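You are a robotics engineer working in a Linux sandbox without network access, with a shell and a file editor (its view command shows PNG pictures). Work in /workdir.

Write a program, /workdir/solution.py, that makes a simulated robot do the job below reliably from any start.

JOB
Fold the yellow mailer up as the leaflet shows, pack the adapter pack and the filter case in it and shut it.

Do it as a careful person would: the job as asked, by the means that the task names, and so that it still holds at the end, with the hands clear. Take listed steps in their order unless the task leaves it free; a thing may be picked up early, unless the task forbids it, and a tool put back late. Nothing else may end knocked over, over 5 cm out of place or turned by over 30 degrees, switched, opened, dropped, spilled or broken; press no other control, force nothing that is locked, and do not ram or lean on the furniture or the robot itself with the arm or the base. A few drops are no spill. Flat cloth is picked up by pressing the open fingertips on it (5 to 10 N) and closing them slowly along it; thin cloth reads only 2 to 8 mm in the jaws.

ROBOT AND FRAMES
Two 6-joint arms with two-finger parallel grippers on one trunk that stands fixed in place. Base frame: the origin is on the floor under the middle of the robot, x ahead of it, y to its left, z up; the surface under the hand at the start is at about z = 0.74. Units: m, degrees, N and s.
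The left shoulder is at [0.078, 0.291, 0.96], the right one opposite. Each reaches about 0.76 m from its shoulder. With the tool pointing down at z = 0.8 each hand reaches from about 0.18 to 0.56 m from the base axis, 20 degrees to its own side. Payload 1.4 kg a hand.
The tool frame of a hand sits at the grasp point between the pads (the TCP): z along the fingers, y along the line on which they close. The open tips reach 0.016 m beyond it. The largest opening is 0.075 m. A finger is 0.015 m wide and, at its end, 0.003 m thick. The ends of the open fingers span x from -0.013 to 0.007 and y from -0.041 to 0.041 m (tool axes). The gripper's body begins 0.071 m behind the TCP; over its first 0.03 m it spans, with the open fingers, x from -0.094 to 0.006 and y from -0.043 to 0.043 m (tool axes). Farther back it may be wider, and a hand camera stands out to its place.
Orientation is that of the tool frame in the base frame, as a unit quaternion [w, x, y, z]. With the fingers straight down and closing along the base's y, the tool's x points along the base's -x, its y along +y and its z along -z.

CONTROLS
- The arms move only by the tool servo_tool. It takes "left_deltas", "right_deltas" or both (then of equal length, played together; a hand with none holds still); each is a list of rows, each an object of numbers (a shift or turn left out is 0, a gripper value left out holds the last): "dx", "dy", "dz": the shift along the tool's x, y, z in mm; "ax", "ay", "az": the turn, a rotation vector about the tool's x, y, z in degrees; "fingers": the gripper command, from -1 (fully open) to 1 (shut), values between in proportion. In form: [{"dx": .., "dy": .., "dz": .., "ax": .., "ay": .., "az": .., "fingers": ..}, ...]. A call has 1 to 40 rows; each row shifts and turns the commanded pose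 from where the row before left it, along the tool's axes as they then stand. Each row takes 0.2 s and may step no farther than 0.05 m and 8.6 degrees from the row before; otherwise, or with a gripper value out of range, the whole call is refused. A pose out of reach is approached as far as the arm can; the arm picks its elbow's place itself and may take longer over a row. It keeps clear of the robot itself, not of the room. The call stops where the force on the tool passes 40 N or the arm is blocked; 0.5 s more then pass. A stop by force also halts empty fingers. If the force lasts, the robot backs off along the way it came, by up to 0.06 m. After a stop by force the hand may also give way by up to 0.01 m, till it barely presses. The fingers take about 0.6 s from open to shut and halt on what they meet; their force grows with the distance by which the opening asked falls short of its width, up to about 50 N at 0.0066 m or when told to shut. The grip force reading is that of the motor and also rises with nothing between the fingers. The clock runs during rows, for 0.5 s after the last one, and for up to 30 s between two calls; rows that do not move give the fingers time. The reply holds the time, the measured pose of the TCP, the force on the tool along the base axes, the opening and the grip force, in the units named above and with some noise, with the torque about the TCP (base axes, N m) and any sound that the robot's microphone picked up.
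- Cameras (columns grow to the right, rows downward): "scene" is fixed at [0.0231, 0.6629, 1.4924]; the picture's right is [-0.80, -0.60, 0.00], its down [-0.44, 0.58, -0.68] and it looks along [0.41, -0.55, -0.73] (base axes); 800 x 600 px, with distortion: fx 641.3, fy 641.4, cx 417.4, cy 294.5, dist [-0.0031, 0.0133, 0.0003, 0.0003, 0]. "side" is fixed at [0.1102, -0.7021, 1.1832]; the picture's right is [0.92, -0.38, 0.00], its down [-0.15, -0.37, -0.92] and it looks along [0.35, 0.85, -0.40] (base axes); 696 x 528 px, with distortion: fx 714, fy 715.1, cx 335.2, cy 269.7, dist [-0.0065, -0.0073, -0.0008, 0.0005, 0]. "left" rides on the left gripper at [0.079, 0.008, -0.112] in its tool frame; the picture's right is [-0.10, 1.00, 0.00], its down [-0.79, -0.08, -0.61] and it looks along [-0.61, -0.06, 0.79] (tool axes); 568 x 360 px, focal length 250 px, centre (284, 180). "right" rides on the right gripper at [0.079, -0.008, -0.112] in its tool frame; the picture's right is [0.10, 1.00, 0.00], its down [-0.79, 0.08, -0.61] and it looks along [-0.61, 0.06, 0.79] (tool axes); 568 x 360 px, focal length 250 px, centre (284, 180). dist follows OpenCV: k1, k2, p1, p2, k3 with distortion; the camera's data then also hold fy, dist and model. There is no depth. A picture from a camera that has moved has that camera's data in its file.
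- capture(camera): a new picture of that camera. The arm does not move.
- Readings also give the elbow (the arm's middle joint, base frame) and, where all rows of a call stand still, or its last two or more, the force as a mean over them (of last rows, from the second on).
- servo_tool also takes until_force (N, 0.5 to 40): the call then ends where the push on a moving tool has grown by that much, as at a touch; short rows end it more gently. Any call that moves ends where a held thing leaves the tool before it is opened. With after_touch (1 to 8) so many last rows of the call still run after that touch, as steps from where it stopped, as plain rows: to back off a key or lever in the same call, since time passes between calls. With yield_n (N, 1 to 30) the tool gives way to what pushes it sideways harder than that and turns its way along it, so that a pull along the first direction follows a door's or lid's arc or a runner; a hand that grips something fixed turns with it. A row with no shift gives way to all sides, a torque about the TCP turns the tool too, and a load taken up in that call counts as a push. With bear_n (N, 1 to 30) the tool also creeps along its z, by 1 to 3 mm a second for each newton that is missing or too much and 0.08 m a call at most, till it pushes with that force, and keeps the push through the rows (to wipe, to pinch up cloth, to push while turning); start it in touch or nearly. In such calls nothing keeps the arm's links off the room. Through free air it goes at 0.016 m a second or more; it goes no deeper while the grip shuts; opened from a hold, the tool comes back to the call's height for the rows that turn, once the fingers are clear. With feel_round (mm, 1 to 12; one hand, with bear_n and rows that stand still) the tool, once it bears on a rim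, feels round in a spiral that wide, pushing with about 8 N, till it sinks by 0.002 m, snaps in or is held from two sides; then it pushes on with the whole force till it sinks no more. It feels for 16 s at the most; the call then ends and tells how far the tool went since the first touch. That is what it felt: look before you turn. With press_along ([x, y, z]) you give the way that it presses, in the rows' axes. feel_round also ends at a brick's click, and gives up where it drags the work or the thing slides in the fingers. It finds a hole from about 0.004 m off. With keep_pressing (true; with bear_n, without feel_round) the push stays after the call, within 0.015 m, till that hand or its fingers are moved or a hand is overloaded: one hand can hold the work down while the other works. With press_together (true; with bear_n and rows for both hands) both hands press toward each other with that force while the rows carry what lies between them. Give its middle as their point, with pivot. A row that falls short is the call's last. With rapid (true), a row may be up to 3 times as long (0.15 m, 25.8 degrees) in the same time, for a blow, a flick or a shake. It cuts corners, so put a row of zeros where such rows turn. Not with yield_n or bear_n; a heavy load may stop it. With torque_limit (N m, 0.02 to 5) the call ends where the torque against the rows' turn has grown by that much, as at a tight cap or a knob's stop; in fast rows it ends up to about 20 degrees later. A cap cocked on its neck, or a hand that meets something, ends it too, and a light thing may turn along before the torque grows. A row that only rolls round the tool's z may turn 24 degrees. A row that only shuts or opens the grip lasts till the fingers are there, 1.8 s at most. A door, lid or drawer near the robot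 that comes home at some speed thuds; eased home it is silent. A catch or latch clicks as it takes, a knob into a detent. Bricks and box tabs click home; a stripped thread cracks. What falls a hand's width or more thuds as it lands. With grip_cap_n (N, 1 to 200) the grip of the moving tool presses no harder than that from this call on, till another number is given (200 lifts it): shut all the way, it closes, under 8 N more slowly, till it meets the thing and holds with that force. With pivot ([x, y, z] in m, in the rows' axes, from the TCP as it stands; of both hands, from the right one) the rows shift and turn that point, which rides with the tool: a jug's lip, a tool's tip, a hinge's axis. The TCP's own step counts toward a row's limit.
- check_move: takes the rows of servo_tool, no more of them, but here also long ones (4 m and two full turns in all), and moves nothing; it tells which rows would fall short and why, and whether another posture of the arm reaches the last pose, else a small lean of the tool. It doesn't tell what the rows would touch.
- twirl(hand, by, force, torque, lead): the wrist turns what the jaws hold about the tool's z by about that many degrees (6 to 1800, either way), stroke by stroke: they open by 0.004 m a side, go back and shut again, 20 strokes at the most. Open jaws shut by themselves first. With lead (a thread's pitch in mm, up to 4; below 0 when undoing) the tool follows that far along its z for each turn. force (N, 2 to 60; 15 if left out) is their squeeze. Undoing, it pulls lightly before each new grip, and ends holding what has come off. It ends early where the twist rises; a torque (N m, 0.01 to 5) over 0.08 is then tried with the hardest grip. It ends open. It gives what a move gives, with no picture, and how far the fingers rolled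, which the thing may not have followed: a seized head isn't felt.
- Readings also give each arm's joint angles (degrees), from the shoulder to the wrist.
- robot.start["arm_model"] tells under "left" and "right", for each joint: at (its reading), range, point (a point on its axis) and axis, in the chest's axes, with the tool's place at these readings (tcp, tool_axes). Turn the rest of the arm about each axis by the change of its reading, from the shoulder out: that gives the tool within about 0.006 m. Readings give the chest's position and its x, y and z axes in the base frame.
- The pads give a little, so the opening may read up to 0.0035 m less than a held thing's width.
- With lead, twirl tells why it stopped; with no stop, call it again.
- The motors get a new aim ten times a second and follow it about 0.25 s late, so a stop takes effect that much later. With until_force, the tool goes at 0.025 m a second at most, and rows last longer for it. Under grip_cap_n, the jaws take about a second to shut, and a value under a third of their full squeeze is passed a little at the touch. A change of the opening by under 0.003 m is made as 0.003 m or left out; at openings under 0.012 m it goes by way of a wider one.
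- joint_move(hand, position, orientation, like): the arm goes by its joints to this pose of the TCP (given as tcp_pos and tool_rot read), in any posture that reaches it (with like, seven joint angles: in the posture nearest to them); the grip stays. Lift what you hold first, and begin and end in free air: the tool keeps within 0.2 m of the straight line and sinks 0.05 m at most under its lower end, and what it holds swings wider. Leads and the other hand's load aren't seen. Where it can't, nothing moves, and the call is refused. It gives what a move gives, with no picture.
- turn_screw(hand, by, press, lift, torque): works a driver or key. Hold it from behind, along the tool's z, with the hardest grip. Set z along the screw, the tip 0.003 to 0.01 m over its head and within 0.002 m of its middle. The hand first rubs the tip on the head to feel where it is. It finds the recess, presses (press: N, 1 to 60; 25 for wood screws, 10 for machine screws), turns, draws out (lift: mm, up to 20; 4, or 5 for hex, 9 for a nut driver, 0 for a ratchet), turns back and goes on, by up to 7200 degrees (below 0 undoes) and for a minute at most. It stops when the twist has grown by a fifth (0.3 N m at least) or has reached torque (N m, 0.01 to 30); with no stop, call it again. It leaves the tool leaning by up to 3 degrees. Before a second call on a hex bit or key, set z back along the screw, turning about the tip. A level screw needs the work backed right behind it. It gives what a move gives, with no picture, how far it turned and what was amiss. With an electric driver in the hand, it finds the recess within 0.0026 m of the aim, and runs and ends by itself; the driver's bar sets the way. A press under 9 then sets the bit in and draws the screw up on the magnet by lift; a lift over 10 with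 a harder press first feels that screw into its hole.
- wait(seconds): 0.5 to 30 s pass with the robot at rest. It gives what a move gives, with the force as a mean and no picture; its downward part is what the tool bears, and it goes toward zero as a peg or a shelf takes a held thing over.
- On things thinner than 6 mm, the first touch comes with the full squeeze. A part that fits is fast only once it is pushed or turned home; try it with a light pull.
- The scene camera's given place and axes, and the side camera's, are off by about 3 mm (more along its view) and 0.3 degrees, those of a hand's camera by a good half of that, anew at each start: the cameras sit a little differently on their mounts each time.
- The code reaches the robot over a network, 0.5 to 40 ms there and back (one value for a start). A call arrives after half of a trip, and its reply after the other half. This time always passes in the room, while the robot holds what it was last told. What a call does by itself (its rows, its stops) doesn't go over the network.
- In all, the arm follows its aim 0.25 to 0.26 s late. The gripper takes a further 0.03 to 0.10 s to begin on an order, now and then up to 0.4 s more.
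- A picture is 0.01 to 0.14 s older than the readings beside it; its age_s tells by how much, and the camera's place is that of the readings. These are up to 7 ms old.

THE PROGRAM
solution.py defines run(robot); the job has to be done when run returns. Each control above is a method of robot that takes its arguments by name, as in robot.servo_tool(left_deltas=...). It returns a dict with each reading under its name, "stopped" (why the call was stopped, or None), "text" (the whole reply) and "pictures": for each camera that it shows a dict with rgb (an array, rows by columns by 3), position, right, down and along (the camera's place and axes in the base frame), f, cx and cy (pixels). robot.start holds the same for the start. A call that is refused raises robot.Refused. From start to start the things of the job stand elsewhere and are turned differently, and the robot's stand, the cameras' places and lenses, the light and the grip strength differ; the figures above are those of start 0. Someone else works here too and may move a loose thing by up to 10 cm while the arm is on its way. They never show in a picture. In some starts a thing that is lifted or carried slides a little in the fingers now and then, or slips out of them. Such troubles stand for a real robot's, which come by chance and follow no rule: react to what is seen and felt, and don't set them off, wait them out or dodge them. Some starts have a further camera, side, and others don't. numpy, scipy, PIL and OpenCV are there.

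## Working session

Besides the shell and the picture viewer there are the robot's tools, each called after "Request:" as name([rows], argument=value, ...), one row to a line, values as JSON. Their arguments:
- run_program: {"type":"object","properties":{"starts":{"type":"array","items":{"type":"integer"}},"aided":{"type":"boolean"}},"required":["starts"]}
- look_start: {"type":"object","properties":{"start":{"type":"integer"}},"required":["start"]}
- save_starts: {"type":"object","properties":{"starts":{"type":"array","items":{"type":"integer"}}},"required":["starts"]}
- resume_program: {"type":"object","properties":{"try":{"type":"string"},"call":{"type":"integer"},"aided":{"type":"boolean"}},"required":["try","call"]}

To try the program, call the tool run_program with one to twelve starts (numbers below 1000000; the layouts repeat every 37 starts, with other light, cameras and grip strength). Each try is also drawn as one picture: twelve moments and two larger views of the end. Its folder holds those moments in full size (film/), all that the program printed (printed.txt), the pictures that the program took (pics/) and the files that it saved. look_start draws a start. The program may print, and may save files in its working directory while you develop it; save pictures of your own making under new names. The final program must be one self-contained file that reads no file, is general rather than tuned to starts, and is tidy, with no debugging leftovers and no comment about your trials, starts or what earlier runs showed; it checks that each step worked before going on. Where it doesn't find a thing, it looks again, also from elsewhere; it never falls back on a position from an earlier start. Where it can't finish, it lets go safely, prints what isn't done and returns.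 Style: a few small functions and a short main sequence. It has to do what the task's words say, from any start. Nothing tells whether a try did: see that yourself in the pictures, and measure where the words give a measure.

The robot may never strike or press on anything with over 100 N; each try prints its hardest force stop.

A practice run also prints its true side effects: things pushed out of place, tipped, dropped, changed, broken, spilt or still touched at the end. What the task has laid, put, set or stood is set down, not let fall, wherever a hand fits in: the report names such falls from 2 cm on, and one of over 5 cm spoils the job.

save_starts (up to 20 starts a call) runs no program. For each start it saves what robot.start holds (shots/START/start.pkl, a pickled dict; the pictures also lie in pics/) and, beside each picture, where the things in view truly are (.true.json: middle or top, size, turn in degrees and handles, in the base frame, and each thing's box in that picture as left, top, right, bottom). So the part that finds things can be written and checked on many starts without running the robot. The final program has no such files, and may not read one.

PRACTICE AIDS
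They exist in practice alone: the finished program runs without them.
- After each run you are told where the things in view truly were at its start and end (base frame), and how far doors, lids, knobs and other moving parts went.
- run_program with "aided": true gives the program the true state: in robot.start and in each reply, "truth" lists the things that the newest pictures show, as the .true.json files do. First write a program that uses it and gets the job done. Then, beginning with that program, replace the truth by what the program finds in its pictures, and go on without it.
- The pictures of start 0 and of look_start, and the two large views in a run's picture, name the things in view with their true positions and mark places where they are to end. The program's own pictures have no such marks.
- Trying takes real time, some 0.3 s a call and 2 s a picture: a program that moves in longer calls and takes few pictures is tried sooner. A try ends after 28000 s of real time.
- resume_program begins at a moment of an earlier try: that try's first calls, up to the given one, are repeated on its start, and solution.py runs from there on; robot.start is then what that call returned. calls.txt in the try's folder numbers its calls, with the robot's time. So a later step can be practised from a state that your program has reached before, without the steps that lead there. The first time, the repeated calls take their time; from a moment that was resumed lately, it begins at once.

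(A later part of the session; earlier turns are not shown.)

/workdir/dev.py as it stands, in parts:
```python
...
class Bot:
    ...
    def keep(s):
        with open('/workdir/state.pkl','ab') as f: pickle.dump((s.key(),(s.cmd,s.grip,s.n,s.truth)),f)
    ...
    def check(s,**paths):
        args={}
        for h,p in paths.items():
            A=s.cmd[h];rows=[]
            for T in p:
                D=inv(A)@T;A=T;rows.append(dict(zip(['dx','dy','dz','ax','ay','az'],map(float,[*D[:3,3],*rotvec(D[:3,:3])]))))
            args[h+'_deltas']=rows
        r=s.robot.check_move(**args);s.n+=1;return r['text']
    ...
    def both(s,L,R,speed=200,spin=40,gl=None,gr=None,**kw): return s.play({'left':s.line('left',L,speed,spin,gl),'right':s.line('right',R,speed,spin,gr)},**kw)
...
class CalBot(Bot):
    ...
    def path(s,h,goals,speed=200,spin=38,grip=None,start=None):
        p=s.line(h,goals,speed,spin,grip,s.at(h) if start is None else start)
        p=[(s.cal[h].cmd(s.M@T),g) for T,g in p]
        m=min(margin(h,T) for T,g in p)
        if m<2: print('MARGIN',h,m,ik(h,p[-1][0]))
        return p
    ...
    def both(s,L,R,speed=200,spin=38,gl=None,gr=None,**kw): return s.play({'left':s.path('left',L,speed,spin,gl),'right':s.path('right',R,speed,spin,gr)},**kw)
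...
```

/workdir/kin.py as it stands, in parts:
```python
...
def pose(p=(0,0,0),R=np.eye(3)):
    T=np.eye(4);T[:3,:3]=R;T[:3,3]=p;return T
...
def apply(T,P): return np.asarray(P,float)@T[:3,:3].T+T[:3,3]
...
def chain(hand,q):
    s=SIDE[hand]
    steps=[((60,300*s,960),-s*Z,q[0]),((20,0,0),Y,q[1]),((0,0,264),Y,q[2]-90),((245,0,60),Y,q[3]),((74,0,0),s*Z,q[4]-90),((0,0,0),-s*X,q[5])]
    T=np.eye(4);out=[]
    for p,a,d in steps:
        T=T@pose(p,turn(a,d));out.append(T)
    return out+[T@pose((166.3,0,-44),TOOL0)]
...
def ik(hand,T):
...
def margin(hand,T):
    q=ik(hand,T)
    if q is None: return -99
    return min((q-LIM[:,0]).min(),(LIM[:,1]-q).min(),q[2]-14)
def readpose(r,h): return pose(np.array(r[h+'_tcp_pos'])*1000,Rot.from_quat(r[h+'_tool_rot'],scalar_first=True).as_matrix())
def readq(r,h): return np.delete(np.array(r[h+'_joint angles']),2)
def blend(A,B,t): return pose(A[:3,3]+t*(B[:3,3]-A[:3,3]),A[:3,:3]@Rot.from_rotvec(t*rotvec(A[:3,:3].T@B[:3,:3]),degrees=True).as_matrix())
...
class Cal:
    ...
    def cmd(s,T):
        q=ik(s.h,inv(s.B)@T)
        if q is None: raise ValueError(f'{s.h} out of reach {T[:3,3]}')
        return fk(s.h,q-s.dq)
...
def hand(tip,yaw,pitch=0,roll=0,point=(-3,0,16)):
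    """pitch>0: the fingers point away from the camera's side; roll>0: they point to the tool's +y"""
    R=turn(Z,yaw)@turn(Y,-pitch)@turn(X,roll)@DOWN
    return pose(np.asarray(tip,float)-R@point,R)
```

Request:
run_program(starts=[34], aided=true)

```text
start 34: the program ran to its end; ended at 125 s after 49 calls; force stops 0; side effects: mailer is still touched; picture: runs/012_start34/film.png
truly, at the start (base frame, m): yellow mailer middle [0.371, 0.017, 0.741], turned -87.0 degrees; adapter pack middle [0.537, -0.299, 0.753], turned -126.0 degrees; yellow mailer inside top [0.375, 0.017, 0.743], turned -87.0 degrees; filter case middle [0.463, -0.247, 0.752], turned -126.0 degrees; yellow mailer front wall middle [0.284, 0.012, 0.741], turned to 0.0 degrees (shut 90.0, open 0.0); yellow mailer left front ear middle [0.279, 0.122, 0.741], turned to -0.0 degrees (shut 90.0, open 0.0); yellow mailer left outer wall middle [0.364, 0.136, 0.741], turned to -0.0 degrees (shut 90.0, open 0.0); yellow mailer right front ear middle [0.291, -0.097, 0.741], turned to -0.0 degrees (shut 90.0, open 0.0); yellow mailer left wall top middle [0.362, 0.17, 0.741], turned to 0.0 degrees (shut 90.0, open 0.0); yellow mailer left inner wall middle [0.36, 0.203, 0.741], turned to 0.0 degrees (shut 90.0, open 0.0); yellow mailer right outer wall middle [0.377, -0.102, 0.741], turned to -0.0 degrees (shut 90.0, open 0.0); yellow mailer back wall middle [0.458, 0.022, 0.741], turned to -0.0 degrees (shut 90.0, open 0.0); yellow mailer left back ear middle [0.45, 0.132, 0.741], turned to 0.0 degrees (shut 90.0, open 0.0); yellow mailer right wall top middle [0.379, -0.135, 0.741], turned to 0.0 degrees (shut 90.0, open 0.0); yellow mailer right back ear middle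 [0.462, -0.088, 0.741], turned to 0.0 degrees (shut 90.0, open 0.0); yellow mailer right inner wall middle [0.381, -0.169, 0.741], turned to 0.0 degrees (shut 90.0, open 0.0)
truly, at the end (base frame, m): yellow mailer middle [0.383, 0.021, 0.741], turned -90.0 degrees; adapter pack middle [0.537, -0.299, 0.753], turned -126.0 degrees; yellow mailer inside top [0.387, 0.021, 0.743], turned -90.0 degrees; filter case middle [0.463, -0.247, 0.752], turned -126.0 degrees; yellow mailer back wall middle [0.47, 0.022, 0.741], turned to 0.0 degrees (shut 90.0, open 0.0); yellow mailer front wall middle [0.296, 0.021, 0.741], turned to 0.0 degrees (shut 90.0, open 0.0); yellow mailer right outer wall middle [0.383, -0.098, 0.742], turned to 0.1 degrees (shut 90.0, open 0.0); yellow mailer right back ear middle [0.469, -0.088, 0.742], turned to 0.0 degrees (shut 90.0, open 0.0); yellow mailer left outer wall middle [0.382, 0.14, 0.741], turned to 0.0 degrees (shut 90.0, open 0.0); yellow mailer left front ear middle [0.297, 0.131, 0.742], turned to 0.0 degrees (shut 90.0, open 0.0); yellow mailer left back ear middle [0.468, 0.131, 0.742], turned to 0.0 degrees (shut 90.0, open 0.0); yellow mailer right front ear middle [0.297, -0.089, 0.742], turned to 0.0 degrees (shut 90.0, open 0.0); yellow mailer right wall top middle [0.383, -0.131, 0.742], turned to 0.0 degrees (shut 90.0, open 0.0); yellow mailer lid middle [0.555, 0.022, 0.742], turned to -0.0 degrees (shut 90.0, open 0.0); yellow mailer left wall top middle [0.382, 0.174, 0.742], turned to -0.0 degrees (shut 90.0, open 0.0); yellow mailer right inner wall middle [0.383, -0.165, 0.742], turned to 0.0 degrees (shut 90.0, open 0.0)
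truly, parts that move: yellow mailer front wall turns from 90 (shut) to 0 (open) degrees: 0 at the start, 0 to 0 on the way, 0 at the end; yellow mailer left front ear turns from 90 (shut) to 0 (open) degrees: -0 at the start, -0 to -0 on the way, 0 at the end; yellow mailer left outer wall turns from 90 (shut) to 0 (open) degrees: -0 at the start, -0 to 0.1 on the way, 0 at the end; yellow mailer right front ear turns from 90 (shut) to 0 (open) degrees: -0 at the start, -0 to -0 on the way, 0 at the end; yellow mailer left wall top turns from 90 (shut) to 0 (open) degrees: 0 at the start, 0 to 0 on the way, -0 at the end; yellow mailer left inner wall turns from 90 (shut) to 0 (open) degrees: 0 at the start, 0 to 0 on the way, -0 at the end; yellow mailer right outer wall turns from 90 (shut) to 0 (open) degrees: -0 at the start, -0 to 0.1 on the way, 0.1 at the end; yellow mailer back wall turns from 90 (shut) to 0 (open) degrees: -0 at the start, -0 to 0.1 on the way, 0 at the end
1 m and 3.0 degrees)']
fw=0.0 M[0.383, 0.021, 0.741] -90.0 -> fw=0.0 M[0.383, 0.021, 0.741] -90.0
STOP 32 None ['left hand out of reach, approached as far as the arm can: row 1 (row 1: the arm would meet the other arm; short by 0.014 m and 5.0 degrees)']
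34 down 1 30 14 l tip [-121.9   85.4  109. ] off [  1.1  55.4 108.5] F [-0.9, -0.5, 0.0] w 0.0749
STOP 35 None ['left hand out of reach, approached as far as the arm can: row 1 (row 1: the arm would meet the other arm; short by 0.004 m and 0.0 degrees)']
35 14 l tip [-121.9   85.4  109. ] off [0. 0. 0.] F [-1.1, 0.0, -0.1] w 0.0749
STOP 36 None ['left hand out of reach, approached as far as the arm can: row 1 (row 1: the arm would meet the other arm; short by 0.012 m and 4.0 degrees)']
36 up l tip [-121.9   85.4  109. ] off [0. 0. 0.] F [-0.6, 0.4, 0.6] w 0.0749
STOP 37 None ['left hand out of reach, approached as far as the arm can: row 1 (row 1: the arm would meet the other arm; short by 0.011 m and 4.0 degrees)']
fw=0.0 M[0.383, 0.021, 0.741] -90.0 -> fw=0.0 M[0.383, 0.021, 0.741] -90.0
STOP 38 None ['left hand out of reach, approached as far as the arm can: row 1 (row 1: the arm would meet the other arm; short by 0.015 m and 3.0 degrees)']
40 down 0 12 14 l tip [-85.3  98.  110.1] off [ 37.7  68.  109.6] F [0.4, -0.9, -0.5] w 0.0
STOP 41 None ['left hand out of reach, approached as far as the arm can: row 1 (row 1: the arm would meet the other arm; short by 0.004 m and 0.0 degrees)']
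41 14 l tip [-85.3  98.  110.1] off [0. 0. 0.] F [0.3, -0.1, -0.3] w 0.0
STOP 42 None ['left hand out of reach, approached as far as the arm can: row 1 (row 1: the arm would meet the other arm; short by 0.01 m and 2.0 degrees)']
42 up l tip [-85.3  98.  110.1] off [0. 0. 0.] F [0.1, 0.9, -0.1] w 0.0
STOP 43 None ['left hand out of reach, approached as far as the arm can: row 1 (row 1: the arm would meet the other arm; short by 0.012 m and 2.0 degrees)']
fw=0.0 M[0.383, 0.021, 0.741] -90.0 -> fw=0.0 M[0.383, 0.021, 0.741] -90.0
STOP 44 None ['left hand out of reach, approached as far as the arm can: row 1 (row 1: the arm would meet the other arm; short by 0.015 m and 3.0 degrees)']
46 down 1 8 14 l tip [-121.5   85.1  109. ] off [  1.5  55.1 108.5] F [-0.3, 0.2, 0.1] w 0.0746
47 14 l tip [-103.5   91.   108.6] off [  1.   61.  106.6] F [-4.8, 1.7, -0.3] w 0.0746
48 up l tip [-102.3   95.1  117.1] off [  0.7  65.1 105.1] F [-0.5, -0.4, -1.3] w 0.0746
fw=0.0 M[0.383, 0.021, 0.741] -90.0 -> fw=0.0 M[0.383, 0.021, 0.741] -90.0
```

```bash
cd /workdir; head -12 runs/012*/printed.txt | cut -c1-250; python3 - <<'E'
import pickle
from dev import *
l=pickle.load(open('runs/012_start34/log.pkl','rb'))
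for e in l:
    if e['kind']=='move' and any('other arm' in str(v) for v in e['r'].values()):
        r=e['r'];L=readpose(r,'left');R=readpose(r,'right');print(e['n'],L[:3,3],L[:3,2]*10,R[:3,3],R[:3,2]*10, [c[:3,3].round() for c in chain('left',readq(r,'left'))[2:5]],[c[:3,3].round() for c in chain('right',readq(r,'right'))[2:5]]);break
E
```

```text
3  r tip [15.  -0.8  1.7] off [ 0.  -0.8  4.7] F [-4.9, -5.2, 10.7] w 0.0749
4  r tip [27.7 -1.8  3.2] off [-17.3  -1.8   6.2] F [-9.3, -2.6, 13.8] w 0.0744
 M[0.378, 0.02, 0.742] -89.0
5  r tip [40.7 -1.2  7.4] off [-4.3 -1.2 -2.6] F [0.8, 1.6, -0.8] w 0.0749
 M[0.382, 0.021, 0.742] -90.0
located [382.7  21.5 742. ] [0.  0.  0.4] 242 0.12
STOP 8 None ['left hand out of reach, approached as far as the arm can: row 3 (row 3: the arm would meet the other arm; short by 0.012 m and 3.0 degrees)']
STOP 9 None ['left hand out of reach, approached as far as the arm can: row 1 (row 1: the arm would meet the other arm; short by 0.012 m and 4.0 degrees)']
11 down 0 25 10 l tip [-91.7  94.9 111.1] off [ 31.3  64.9 110.6] F [0.3, 1.1, -0.1] w 0.0
STOP 12 None ['left hand out of reach, approached as far as the arm can: row 1 (row 1: the arm would meet the other arm; short by 0.004 m and 0.0 degrees)']
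12 10 l tip [-90.6  95.1 111. ] off [0. 0. 0.] F [-1.3, 1.7, 0.1] w 0.0
STOP 13 None ['left hand out of reach, approached as far as the arm can: row 1 (row 1: the arm would meet the other arm; short by 0.012 m and 3.0 degrees)']
8 [291.7 128.3 866.4] [ 0.4 -1.6 -9.9] [394.   17.9 759.8] [ 0.5  2.6 -9.6] [array([ 112.,  259., 1220.]), array([ 291.,  119., 1111.]), array([ 299.,  113., 1037.])] [array([ 223., -146., 1128.]), array([ 382.,    5., 1004.]), array([394.,  16., 932.])]
```

View /workdir/runs/012_start34/film.png

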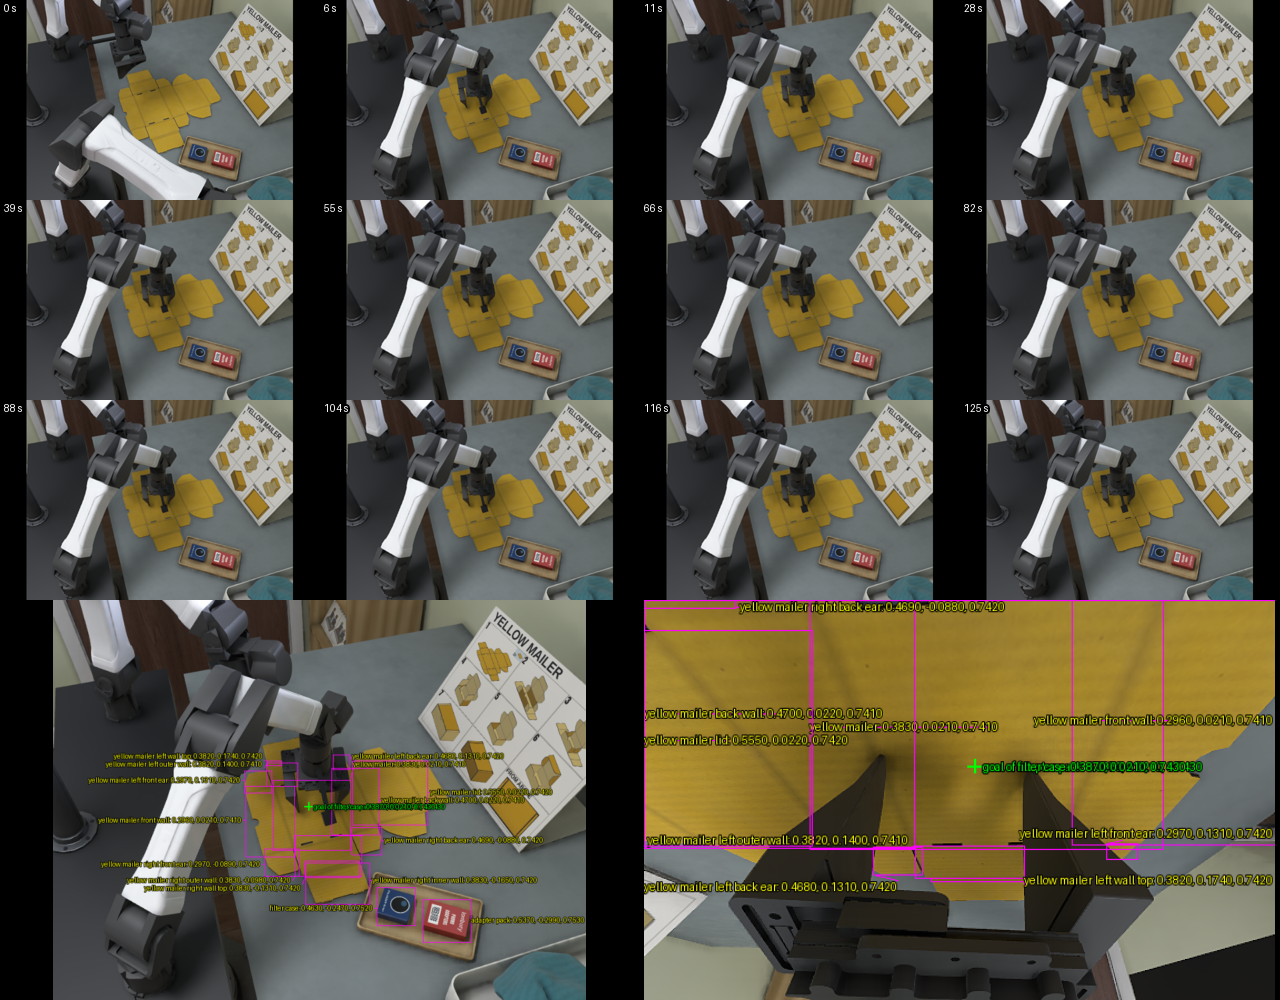

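```bash
cd /workdir; cat > solution.py <<'E'
import sys;sys.path.insert(0,'/workdir')
from dev import *
import re
def run(robot):
    b=Bot(robot);rng=np.random.default_rng(5);out=[]
    def rnd(h,c):
        while True:
            T=hand(c,rng.uniform(-140,30) if h=='left' else rng.uniform(-30,140),rng.uniform(-25,55),rng.uniform(-45,45))
            if margin(h,T)>6 and T[2,2]<-.55 and apply(T,[-44,0,-170])[0]>240: return T
    b.both(hand((300,300,880),-30,10),hand((350,-150,860),40,20),gl=1,gr=1)
    for k in range(9):
        R=rnd('right',(rng.uniform(340,430),rng.uniform(-40,60),830))
        g=1 if k%2 else -1
        if not b.both(b.cmd['left'],[R,R],gl=1 if k%3 else -1,gr=g): continue
        for j in range(28):
            for tr in range(50):
                tgt=apply(R,[-3,0,16])+rng.normal(0,1,3)*[35,25,20]
                T=rnd('left',tgt);d=np.array([rng.uniform(-1,1),1,rng.uniform(-.1,.5)]);d/=np.linalg.norm(d)
                P=[pose(T[:3,3]+d*s,T[:3,:3]) for s in np.linspace(210,-24,40)]
                if min(margin('left',p) for p in P[::6])>3 and apply(P[0],[-44,0,-170])[0]>230: break
            t=b.check(left=P);m=re.search(r'\(row (\d+): ([^;]*); short by ([\d.]+)',t)
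            out.append(dict(other=b.cmd['right'],oread=readpose(b.r,'right'),P=P,t=t[:260],gl=b.grip['left'],gr=g))
    b.both(hand((350,200,880),-30,10),hand((350,-350,900),0,0),gl=1,gr=1)
    for j in range(70):
        T=rnd('left',(420,rng.uniform(-20,300),rng.uniform(742,880)))
        P=[pose(T[:3,3]-X*s,T[:3,:3]) for s in np.linspace(20,300,40)]
        t=b.check(left=P);out.append(dict(other=b.cmd['right'],oread=readpose(b.r,'right'),P=P,t=t[:260],gl=1,gr=1))
    pickle.dump(out,open('keep.pkl','wb'))
E
```

```text
(no output)
```

Request:
run_program(starts=[34], aided=true)

```text
start 34: the program ran to its end; ended at 27 s after 333 calls; force stops 0; side effects: none; picture: runs/013_start34/film.png
truly, at the start (base frame, m): yellow mailer middle [0.371, 0.017, 0.741], turned -87.0 degrees; adapter pack middle [0.537, -0.299, 0.753], turned -126.0 degrees; yellow mailer inside top [0.375, 0.017, 0.743], turned -87.0 degrees; filter case middle [0.463, -0.247, 0.752], turned -126.0 degrees; yellow mailer front wall middle [0.284, 0.012, 0.741], turned to 0.0 degrees (shut 90.0, open 0.0); yellow mailer left front ear middle [0.279, 0.122, 0.741], turned to -0.0 degrees (shut 90.0, open 0.0); yellow mailer left outer wall middle [0.364, 0.136, 0.741], turned to -0.0 degrees (shut 90.0, open 0.0); yellow mailer right front ear middle [0.291, -0.097, 0.741], turned to -0.0 degrees (shut 90.0, open 0.0); yellow mailer left wall top middle [0.362, 0.17, 0.741], turned to 0.0 degrees (shut 90.0, open 0.0); yellow mailer left inner wall middle [0.36, 0.203, 0.741], turned to 0.0 degrees (shut 90.0, open 0.0); yellow mailer right outer wall middle [0.377, -0.102, 0.741], turned to -0.0 degrees (shut 90.0, open 0.0); yellow mailer back wall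 middle [0.458, 0.022, 0.741], turned to -0.0 degrees (shut 90.0, open 0.0); yellow mailer left back ear middle [0.45, 0.132, 0.741], turned to 0.0 degrees (shut 90.0, open 0.0); yellow mailer right wall top middle [0.379, -0.135, 0.741], turned to 0.0 degrees (shut 90.0, open 0.0); yellow mailer right back ear middle [0.462, -0.088, 0.741], turned to 0.0 degrees (shut 90.0, open 0.0); yellow mailer right inner wall middle [0.381, -0.169, 0.741], turned to 0.0 degrees (shut 90.0, open 0.0)
truly, at the end (base frame, m): yellow mailer middle [0.371, 0.017, 0.741], turned -87.0 degrees; adapter pack middle [0.537, -0.299, 0.753], turned -126.0 degrees; yellow mailer inside top [0.375, 0.017, 0.743], turned -87.0 degrees; filter case middle [0.463, -0.247, 0.752], turned -126.0 degrees; yellow mailer left inner wall middle [0.36, 0.203, 0.741], turned to 0.0 degrees (shut 90.0, open 0.0); yellow mailer left wall top middle [0.362, 0.17, 0.741], turned to 0.0 degrees (shut 90.0, open 0.0); yellow mailer left outer wall middle [0.364, 0.136, 0.741], turned to -0.0 degrees (shut 90.0, open 0.0); yellow mailer left front ear middle [0.279, 0.122, 0.741], turned to -0.0 degrees (shut 90.0, open 0.0); yellow mailer left back ear middle [0.45, 0.132, 0.741], turned to 0.0 degrees (shut 90.0, open 0.0); goods tray middle [0.5, -0.273, 0.746], turned -126.0 degrees; yellow mailer front wall middle [0.284, 0.012, 0.741], turned to 0.0 degrees (shut 90.0, open 0.0); yellow mailer right inner wall middle [0.381, -0.169, 0.741], turned to 0.0 degrees (shut 90.0, open 0.0); yellow mailer left lid wing middle [0.538, 0.126, 0.741], turned to 0.0 degrees (shut 90.0, open 0.0); yellow mailer back wall middle [0.458, 0.022, 0.741], turned to -0.0 degrees (shut 90.0, open 0.0); yellow mailer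 right wall top middle [0.379, -0.135, 0.741], turned to 0.0 degrees (shut 90.0, open 0.0); yellow mailer lid middle [0.543, 0.027, 0.741], turned to -0.0 degrees (shut 90.0, open 0.0)
truly, parts that move: yellow mailer front wall turns from 90 (shut) to 0 (open) degrees: 0 at the start, 0 to 0 on the way, 0 at the end; yellow mailer left front ear turns from 90 (shut) to 0 (open) degrees: -0 at the start, -0 to -0 on the way, -0 at the end; yellow mailer left outer wall turns from 90 (shut) to 0 (open) degrees: -0 at the start, -0 to -0 on the way, -0 at the end; yellow mailer right front ear turns from 90 (shut) to 0 (open) degrees: -0 at the start, -0 to -0 on the way, -0 at the end; yellow mailer left wall top turns from 90 (shut) to 0 (open) degrees: 0 at the start, 0 to 0 on the way, 0 at the end; yellow mailer left inner wall turns from 90 (shut) to 0 (open) degrees: 0 at the start, 0 to 0 on the way, 0 at the end; yellow mailer right outer wall turns from 90 (shut) to 0 (open) degrees: -0 at the start, -0 to -0 on the way, -0 at the end; yellow mailer back wall turns from 90 (shut) to 0 (open) degrees: -0 at the start, -0 to -0 on the way, -0 at the end
```

```bash
cd /workdir; python3 - <<'E'
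import pickle,re,collections
o=pickle.load(open('runs/013_start34/keep.pkl','rb'))
c=collections.Counter()
for e in o:
    m=re.search(r'\(row (\d+): ([^;]*); short by ([\d.]+)',e['t']);c[(m.group(2),int(m.group(1))==1) if m else e['t'][:40]]+=1
print(c)
for e in o[:6]:print(e['t'][:250])
E
```

```text
Counter({('the arm would meet the other arm', False): 152, ("the arm would meet the robot's body", False): 65, 'every row is in reach': 51, ('the arm would meet the other arm', True): 49, ('joint 3 at its end (1 is at the shoulder)', False): 2, ('joint 6 at its end (1 is at the shoulder)', False): 2, ("the arm would meet the robot's body", True): 1})
left hand would fall short: row 1, 2, 3, 4, 5, 6, 7, 8, 9, 10, 11, 12, 13, 14, 15, 16, 17, 18, 19, 20, 21, 22, 23, 24, 25, 26, 27, 28, 29, 30, 31, 32, 33, 34, 35, 36, 37, 38, 39, 40 (row 1: the arm would meet the other arm; short by 0.109 m and 42.0 
left hand would fall short: row 1, 2, 3, 4, 5, 6, 7, 8, 9, 10, 11, 12, 13, 14, 15, 16, 17, 18, 19, 20, 21, 22, 23, 24, 25, 26, 27, 28, 29, 30, 31, 32, 33, 34, 35, 36, 37, 38, 39, 40 (row 1: the arm would meet the other arm; short by 0.269 m and 41.0 
left hand would fall short: row 1, 2, 3, 4, 5, 6, 7, 8, 9, 10, 11, 12, 13, 14, 15, 16, 17, 18, 19, 20, 21, 22, 23, 24, 25, 26, 27, 28, 29, 30, 31, 32, 33, 34, 35, 36, 37, 38, 39, 40 (row 1: the arm would meet the other arm; short by 0.111 m and 39.0 
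left hand would fall short: row 1, 2, 3, 4, 5, 6, 7, 8, 9, 10, 11, 12, 13, 14, 15, 16, 17, 18, 19, 20, 21, 22, 23, 24, 25, 26, 27, 28, 29, 30, 31, 32, 33, 34, 35, 36, 37, 38, 39, 40 (row 1: the arm would meet the other arm; short by 0.004 m and 4.0 d
left hand would fall short: row 1, 2, 3, 4, 5, 6, 7, 8, 9, 10, 11, 12, 13, 14, 15, 16, 17, 18, 19, 20, 21, 22, 23, 24, 25, 26, 27, 28, 29, 30, 31, 32, 33, 34, 35, 36, 37, 38, 39, 40 (row 1: the arm would meet the other arm; short by 0.015 m and 10.0 
left hand would fall short: row 1, 2, 3, 4, 5, 6, 7, 8, 9, 10, 11, 12, 13, 14, 15, 16, 17, 18, 19, 20, 21, 22, 23, 24, 25, 26, 27, 28, 29, 30, 31, 32, 33, 34, 35, 36, 37, 38, 39, 40 (row 1: the arm would meet the other arm; short by 0.247 m and 20.0 
```

```bash
cd /workdir; cat > caps.py <<'E'
import pickle,re
from kin import *
from scipy.optimize import least_squares
np.set_printoptions(precision=0,suppress=True,linewidth=200)
# link, a(3), b(3), r, finger flag
C0=[(1,0,0,20,0,0,250,40,0),(2,0,0,0,40,0,60,42,0),(2,40,0,60,235,0,60,30,0),(3,0,-10,0,0,10,0,32,0),(3,10,0,10,60,0,55,28,0),(3,74,0,45,74,0,65,28,0),(4,0,0,0,30,0,0,29,0),(5,30,0,0,70,0,0,29,0),
 (6,-82,-30,-92,-82,30,-92,15,0),(6,-8,-32,-82,-8,32,-82,12,0),(6,-15,0,-118,70,0,-114,7,0),(6,79,0,-112,79,1,-112,18,0),
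 (6,-3,2,12,-3,8,-60,5,1),(6,-3,-2,12,-3,-8,-60,5,-1),(6,-6,2,10,-50,8,-55,5,1),(6,-6,-2,10,-50,-8,-55,5,-1),(6,-50,8,-55,-90,8,-66,7,1),(6,-50,-8,-55,-90,-8,-66,7,-1)]
C0=np.array(C0,float)
def segdist(a,b,c,d):
    u=b-a;v=d-c;w=a-c
    A=(u*u).sum(-1)+1e-9;B=(u*v).sum(-1);C=(v*v).sum(-1)+1e-9;D=(u*w).sum(-1);E=(v*w).sum(-1)
    s=np.clip((B*E-C*D)/(A*C-B*B+1e-9),0,1);t=np.clip((B*s+E)/C,0,1);s=np.clip((B*t-D)/A,0,1)
    return np.linalg.norm(w+s[...,None]*u-t[...,None]*v,axis=-1)
def place(ch,g,C):
    T=ch[:,C[:,0].astype(int)];sh=np.zeros((len(ch),len(C),3));sh[...,1]=C[:,8]*(1-g[:,None])/2*37.5
    f=lambda p:np.einsum('nkij,nkj->nki',T[...,:3,:3],p+sh)+T[...,:3,3]
    return f(C[:,1:4]),f(C[:,4:7])
if __name__=='__main__':
    o=pickle.load(open('runs/013_start34/keep.pkl','rb'));S=[]
    for e in o:
        m=re.search(r'\(row (\d+): ([^;]*); short by ([\d.]+)',e['t']);P=e['P'];other=np.array(chain('right',ik('right',e['oread'])))
        def add(T,kind,edge): S.append((np.array(chain('left',ik('left',T))),other,e['gl'],e['gr'],kind,edge))
        if not m:
            for k in (15,25,32,39): add(P[k],0,0)
        elif int(m.group(1))>1 and 'meet' in m.group(2):
            k=int(m.group(1))-1;st=np.linalg.norm(P[1][:3,3]-P[0][:3,3])
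            add(blend(P[k],P[k-1],min(1,float(m.group(3))*1000/st)*.5+.2),0 if 'other' in m.group(2) else 1,1)
    L=np.array([s[0] for s in S]);R=np.array([s[1] for s in S]);gl,gr,kind,edge=[np.array([s[i] for s in S]) for i in (2,3,4,5)]
    def dist(C,sh):
        a,b=place(L,gl,C);c,d=place(R,gr,C)
        D=segdist(a[:,:,None],b[:,:,None],c[:,None],d[:,None])-C[:,7][:,None]-C[:,7]
        t=np.linspace(0,1,9)[:,None];p=a[:,2:,None]+t*(b-a)[:,2:,None]
        dx=p[...,0]-sh[0];dz=np.maximum(p[...,2]-sh[2],sh[1]-p[...,2])
        B=(np.hypot(np.maximum(dx,0),np.maximum(dz,0))+np.minimum(np.maximum(dx,dz),0)).min(-1)-C[2:,7]
        return D,B
    def unpack(v):
        C=C0.copy();C[:12,1:8]+=v[:84].reshape(12,7);f=v[84:105].reshape(3,7);C[12::2,1:8]+=f;C[13::2,1:8]+=f*[1,-1,1,1,-1,1,1]
        return C,np.array([135,840,895])+v[105:108]
    def res(v):
        D,B=dist(*unpack(v));d=np.where(kind==0,D.min((1,2)),B.min(1))
        return np.r_[np.where(edge==1,d,np.minimum(d,0))/3,v[:105]/8,v[105:]/30]
    print(np.percentile(res(np.zeros(108))[:len(S)][(edge==1)&(kind==0)]*3,[0,10,30,50,70,90,100]))
    r=least_squares(res,np.zeros(108),loss='soft_l1',max_nfev=60);C,sh=unpack(r.x);print(C,sh)
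    e=r.fun[:len(S)]*3
    for k in (0,1): print(np.percentile(e[(edge==1)&(kind==k)],[0,5,30,50,70,95,100]))
    print(np.sort(e[edge==0])[:8])
    D,B=dist(C,sh);import collections
    print(collections.Counter([int(i) for n in np.where((edge==1)&(kind==0))[0] for i in np.unravel_index(D[n].argmin(),D[n].shape)]))
    pickle.dump((C,sh),open('caps.pkl','wb'))
E
time python3 caps.py
```

```text
[-40. -21. -12.  -4.   5.  12.  27.]
[[   1.    0.    0.   20.    0.    0.  250.   40.    0.]
 [   2.    0.    0.    0.   40.    0.   60.   42.    0.]
 [   2.   40.    0.   60.  235.    0.   60.   30.    0.]
 [   3.    4.   -8.    6.   11.    7.   13.   40.    0.]
 [   3.   12.   -0.    9.   51.    3.   76.   26.    0.]
 [   3.   72.    1.   49.   81.    4.   74.   29.    0.]
 [   4.   -2.    6.  -22.   22.   -1.    5.   27.    0.]
 [   5.   30.    0.    1.   76.    1.  -10.    8.    0.]
 [   6.  -85.  -38.  -93.  -84.   27. -100.    2.    0.]
 [   6.   -4.  -38.  -81.   -7.   40.  -92.    3.    0.]
 [   6.  -15.   -1. -122.   69.    6. -110.    5.    0.]
 [   6.   97.    4. -122.   78.   -1. -118.    6.    0.]
 [   6.    8.   -2.   16.   14.   11.  -45.   -0.    1.]
 [   6.    8.    2.   16.   14.  -11.  -45.   -0.   -1.]
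 [   6.   -7.   -0.   12.  -53.   20.  -60.    1.    1.]
 [   6.   -7.    0.   12.  -53.  -20.  -60.    1.   -1.]
 [   6.  -51.   12.  -55.  -95.   13.  -66.    1.    1.]
 [   6.  -51.  -12.  -55.  -95.  -13.  -66.    1.   -1.]] [162. 802. 870.]
[-7. -4. -1.  0.  1.  5. 17.]
[-5. -4. -1.  0.  1. 24. 66.]
[-3. -2. -1. -1. -1. -1. -1. -1.]
Counter({5: 116, 3: 33, 4: 33, 8: 25, 6: 17, 16: 16, 15: 16, 17: 12, 9: 10, 11: 8, 14: 6, 7: 6, 13: 3, 10: 2, 12: 1})
real	4m32.486s
user	3m44.500s
sys	0m51.573s
```

```bash
cd /workdir; ls; cat kin.py; cat dev.py
```

```text
__pycache__
blank0.py
cal1.pkl
cal1.py
cal2.py
cal3.py
cal34.pkl
cal4.py
caps.pkl
caps.py
dev.py
kin.py
lib0.py
pics
runs
shots
solution.py
sp.npy
start0
state.pkl
tab.py
v
import numpy as np
from scipy.spatial.transform import Rotation as Rot
SIDE={'left':1,'right':-1}
def turn(axis,deg):
    a=np.asarray(axis,float);return Rot.from_rotvec(a/np.linalg.norm(a)*np.radians(deg)).as_matrix()
X,Y,Z=np.eye(3)
def pose(p=(0,0,0),R=np.eye(3)):
    T=np.eye(4);T[:3,:3]=R;T[:3,3]=p;return T
def inv(T): return pose(-T[:3,:3].T@T[:3,3],T[:3,:3].T)
def apply(T,P): return np.asarray(P,float)@T[:3,:3].T+T[:3,3]
def rotvec(R): return Rot.from_matrix(R).as_rotvec(degrees=True)
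DOWN=np.diag([-1.,1,-1])
TOOL0=np.array([[0,0,1.],[0,1,0],[-1,0,0]])
LIM=np.array([[-148,173],[-88,118],[2,175],[-88,88],[2,178],[-118,118.]])
def chain(hand,q):
    s=SIDE[hand]
    steps=[((60,300*s,960),-s*Z,q[0]),((20,0,0),Y,q[1]),((0,0,264),Y,q[2]-90),((245,0,60),Y,q[3]),((74,0,0),s*Z,q[4]-90),((0,0,0),-s*X,q[5])]
    T=np.eye(4);out=[]
    for p,a,d in steps:
        T=T@pose(p,turn(a,d));out.append(T)
    return out+[T@pose((166.3,0,-44),TOOL0)]
def fk(hand,q): return chain(hand,q)[-1]
def ik(hand,T):
    s=SIDE[hand];R=T[:3,:3]
    W=T[:3,3]-R@[44,0,166.3]-[60,300*s,960]
    yaw=np.degrees(np.arctan2(W[1],W[0]));Rl=turn(Z,-yaw)@R@TOOL0.T
    z=Rl[:,0];side=np.degrees(np.arcsin(np.clip(z[1],-1,1)));pitch=np.degrees(np.arctan2(-z[2],z[0]))
    if pitch<-90: pitch+=360
    M=(turn(Y,pitch)@turn(Z,side)).T@Rl;roll=np.degrees(np.arctan2(M[2,1],M[1,1]))
    r=np.hypot(W[0],W[1])-20-74*np.cos(np.radians(pitch));h=W[2]+74*np.sin(np.radians(pitch))
    d=np.hypot(r,h);a,b=264,np.hypot(245,60)
    if d>a+b: return None
    q2=90-np.degrees(np.arctan2(h,r)+np.arccos(np.clip((a*a+d*d-b*b)/(2*a*d),-1,1)))
    q3=180-np.degrees(np.arccos(np.clip((a*a+b*b-d*d)/(2*a*b),-1,1)))+np.degrees(np.arctan2(60,245))
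    return np.array([-s*yaw,q2,q3,pitch-q2-(q3-90),90+s*side,-s*roll])
def margin(hand,T):
    q=ik(hand,T)
    if q is None: return -99
    return min((q-LIM[:,0]).min(),(LIM[:,1]-q).min(),q[2]-14)
def readpose(r,h): return pose(np.array(r[h+'_tcp_pos'])*1000,Rot.from_quat(r[h+'_tool_rot'],scalar_first=True).as_matrix())
def readq(r,h): return np.delete(np.array(r[h+'_joint angles']),2)
def blend(A,B,t): return pose(A[:3,3]+t*(B[:3,3]-A[:3,3]),A[:3,:3]@Rot.from_rotvec(t*rotvec(A[:3,:3].T@B[:3,:3]),degrees=True).as_matrix())
def delta(v): return pose(v[:3],Rot.from_rotvec(v[3:],degrees=True).as_matrix())
class Cal:
    def __init__(s,h,v=np.zeros(18)):
        s.h=h;s.v=np.array(v);O=pose((60,300*SIDE[h],900));s.B=O@delta(s.v[6:12])@inv(O);s.dq=s.v[:6];s.E=delta(s.v[12:18])
    def true(s,T): return s.B@fk(s.h,ik(s.h,T)+s.dq)
    def cmd(s,T):
        q=ik(s.h,inv(s.B)@T)
        if q is None: raise ValueError(f'{s.h} out of reach {T[:3,3]}')
        return fk(s.h,q-s.dq)
def aim(tip,yaw,lx=0,ly=0,point=(-3,0,16)):
    """lx, ly: degrees by which the fingers point towards +x, +y"""
    R=Rot.from_rotvec([ly,-lx,0],degrees=True).as_matrix()@turn(Z,yaw)@DOWN
    return pose(np.asarray(tip,float)-R@point,R)
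def hand(tip,yaw,pitch=0,roll=0,point=(-3,0,16)):
    """pitch>0: the fingers point away from the camera's side; roll>0: they point to the tool's +y"""
    R=turn(Z,yaw)@turn(Y,-pitch)@turn(X,roll)@DOWN
    return pose(np.asarray(tip,float)-R@point,R)
import numpy as np,pickle,time
from kin import *
np.set_printoptions(precision=1,suppress=True,linewidth=200)
class Bot:
    def __init__(s,robot):
        s.robot=robot;s.r=robot.start;s.cmd={h:readpose(s.r,h) for h in SIDE};s.log=[];s.n=0
        s.grip={h:1-2*s.r[h+'_gripper_width']/0.075 for h in SIDE}
        s.grip={h:float(np.clip(g,-1,1)) for h,g in s.grip.items()}
        s.truth={t['name'].replace('yellow mailer ',''):t for t in s.r.get('truth',[])}
        s.resumed=False
        import os
        if s.r['clock']>0 and os.path.exists('/workdir/state.pkl'):
            f=open('/workdir/state.pkl','rb');k=s.key()
            try:
                while True:
                    kk,st=pickle.load(f)
                    if kk==k: s.cmd,s.grip,s.n,tr=st;s.truth={**tr,**s.truth};s.resumed=True
            except EOFError: pass
            print('resumed',s.resumed,s.n)
    def key(s): return (s.r['clock'],tuple(s.r['left_tcp_pos']),tuple(s.r['right_tcp_pos']))
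    def keep(s):
        with open('/workdir/state.pkl','ab') as f: pickle.dump((s.key(),(s.cmd,s.grip,s.n,s.truth)),f)
    def note(s,r):
        s.n+=1
        for t in r.get('truth',[]): s.truth[t['name'].replace('yellow mailer ','')]=t
    def play(s,paths,**kw):
        """paths: hand -> list of (pose, fingers), one per row"""
        n=max(len(p) for p in paths.values())
        for i in range(0,n,40):
            args={}
            for h,p in paths.items():
                p=(p+[p[-1]]*(n-len(p)))[i:i+40];rows=[]
                for T,g in p:
                    D=inv(s.cmd[h])@T;s.cmd[h]=T;s.grip[h]=g
                    rows.append(dict(zip(['dx','dy','dz','ax','ay','az','fingers'],map(float,[*D[:3,3],*rotvec(D[:3,:3]),g]))))
                args[h+'_deltas']=rows
            s.r=s.robot.servo_tool(**args,**kw);s.note(s.r)
            s.log.append(dict(n=s.n,kind='move',cmd=dict(s.cmd),r={k:v for k,v in s.r.items() if k not in('pictures',)}))
            short=[k+': '+str(v) for k,v in s.r.items() if 'out of reach' in k]
            if s.r['stopped'] or short:
                print('STOP',s.n,s.r['stopped'],short)
                for h in paths: s.cmd[h]=readpose(s.r,h)
                s.keep();return False
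            s.keep()
        return True
    def check(s,**paths):
        args={}
        for h,p in paths.items():
            A=s.cmd[h];rows=[]
            for T in p:
                D=inv(A)@T;A=T;rows.append(dict(zip(['dx','dy','dz','ax','ay','az'],map(float,[*D[:3,3],*rotvec(D[:3,:3])]))))
            args[h+'_deltas']=rows
        r=s.robot.check_move(**args);s.n+=1;return r['text']
    def line(s,h,goals,speed=200,spin=40,grip=None,start=None):
        A=s.cmd[h] if start is None else start;g=s.grip[h] if grip is None else grip;out=[]
        for B in (goals if isinstance(goals,list) else [goals]):
            D=inv(A)@B;n=max(1,int(np.ceil(max(np.linalg.norm(D[:3,3])/speed,np.linalg.norm(rotvec(D[:3,:3]))/spin)/0.2)))
            out+=[(blend(A,B,(i+1)/n),g) for i in range(n)];A=B
        return out
    def go(s,h,goals,speed=200,spin=40,grip=None,**kw): return s.play({h:s.line(h,goals,speed,spin,grip)},**kw)
    def both(s,L,R,speed=200,spin=40,gl=None,gr=None,**kw): return s.play({'left':s.line('left',L,speed,spin,gl),'right':s.line('right',R,speed,spin,gr)},**kw)
    def snap(s,c,tag=''):
        r=s.robot.capture(camera=c);s.note(r);p=r['pictures'][c]
        s.log.append(dict(n=s.n,kind='pic',cam=c,pic=p,tag=tag,cmd=dict(s.cmd),truth=r.get('truth'),r={k:v for k,v in s.r.items() if k not in('pictures','arm_model')}))
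        return p
    def show(s,h,tag=''):
        r=s.r;T=readpose(r,h)
        print(s.n,tag,h[0],'pos',T[:3,3],'err',T[:3,3]-s.cmd[h][:3,3],'rot',rotvec(T[:3,:3]@s.cmd[h][:3,:3].T),'F',r[h+'_wrist_force'],'w',r[h+'_gripper_width'])
    def angles(s):
        return ' '.join(f"{''.join(w[0] for w in k.split())}={t['now']:.0f}" for k,t in sorted(s.truth.items()) if 'now' in t)+f" M{s.truth['yellow mailer']['centre']} {s.truth['yellow mailer']['yaw']}"
    def save(s): pickle.dump(s.log,open('log.pkl','wb'))
class CalBot(Bot):
    """works with true poses given in the mailer's frame (z=0 on the table)"""
    def setup(s,V,M):
        s.cal={h:Cal(h,V[h]) for h in SIDE};s.M=M
    def at(s,h): return inv(s.M)@s.cal[h].true(s.cmd[h])
    def real(s,h): return inv(s.M)@s.cal[h].true(readpose(s.r,h))
    def path(s,h,goals,speed=200,spin=38,grip=None,start=None):
        p=s.line(h,goals,speed,spin,grip,s.at(h) if start is None else start)
        p=[(s.cal[h].cmd(s.M@T),g) for T,g in p]
        m=min(margin(h,T) for T,g in p)
        if m<2: print('MARGIN',h,m,ik(h,p[-1][0]))
        return p
    def go(s,h,goals,speed=200,spin=38,grip=None,**kw): return s.play({h:s.path(h,goals,speed,spin,grip)},**kw)
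    def both(s,L,R,speed=200,spin=38,gl=None,gr=None,**kw): return s.play({'left':s.path('left',L,speed,spin,gl),'right':s.path('right',R,speed,spin,gr)},**kw)
    def show(s,h,tag='',point=(-3,0,16)):
        p=apply(s.real(h),point);c=apply(s.at(h),point)
        print(s.n,tag,h[0],'tip',p,'off',p-c,'F',s.r[h+'_wrist_force'],'w',s.r[h+'_gripper_width'])
    def refresh(s):
        m=s.truth['yellow mailer'];s.M=pose((m['centre'][0]*1000,m['centre'][1]*1000,740),turn(Z,m['yaw']+90))
    def ang(s,*keys):
        d={''.join(w[0] for w in k.split()):t['now'] for k,t in s.truth.items() if 'now' in t};m=s.truth['yellow mailer']
        return ' '.join(f'{k}={d.get(k)}' for k in keys)+f" M{m['centre']} {m['yaw']}"
def bot34(robot):
    b=CalBot(robot);b.setup(pickle.load(open('/workdir/cal34.pkl','rb')),pose((370.8,17,740),turn(Z,3.2)));return b
def locate(b,h):
    import blank0
    cam=b.snap(h);Tr=readpose(b.r,h);Tc=b.cal[h].true(Tr)@b.cal[h].E@inv(Tr)@blank0.campose(cam)
    b.refresh();C,n,res=blank0.fit(cam,inv(Tc)@b.M@pose((0,0,2.6)),(8,5,3,3))
    M=Tc@C;b.M=pose((M[0,3],M[1,3],740),turn(Z,np.degrees(np.arctan2(M[1,0],M[0,0]))))
    print('located',M[:3,3],rotvec(M[:3,:3]),n,round(res,2))
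```

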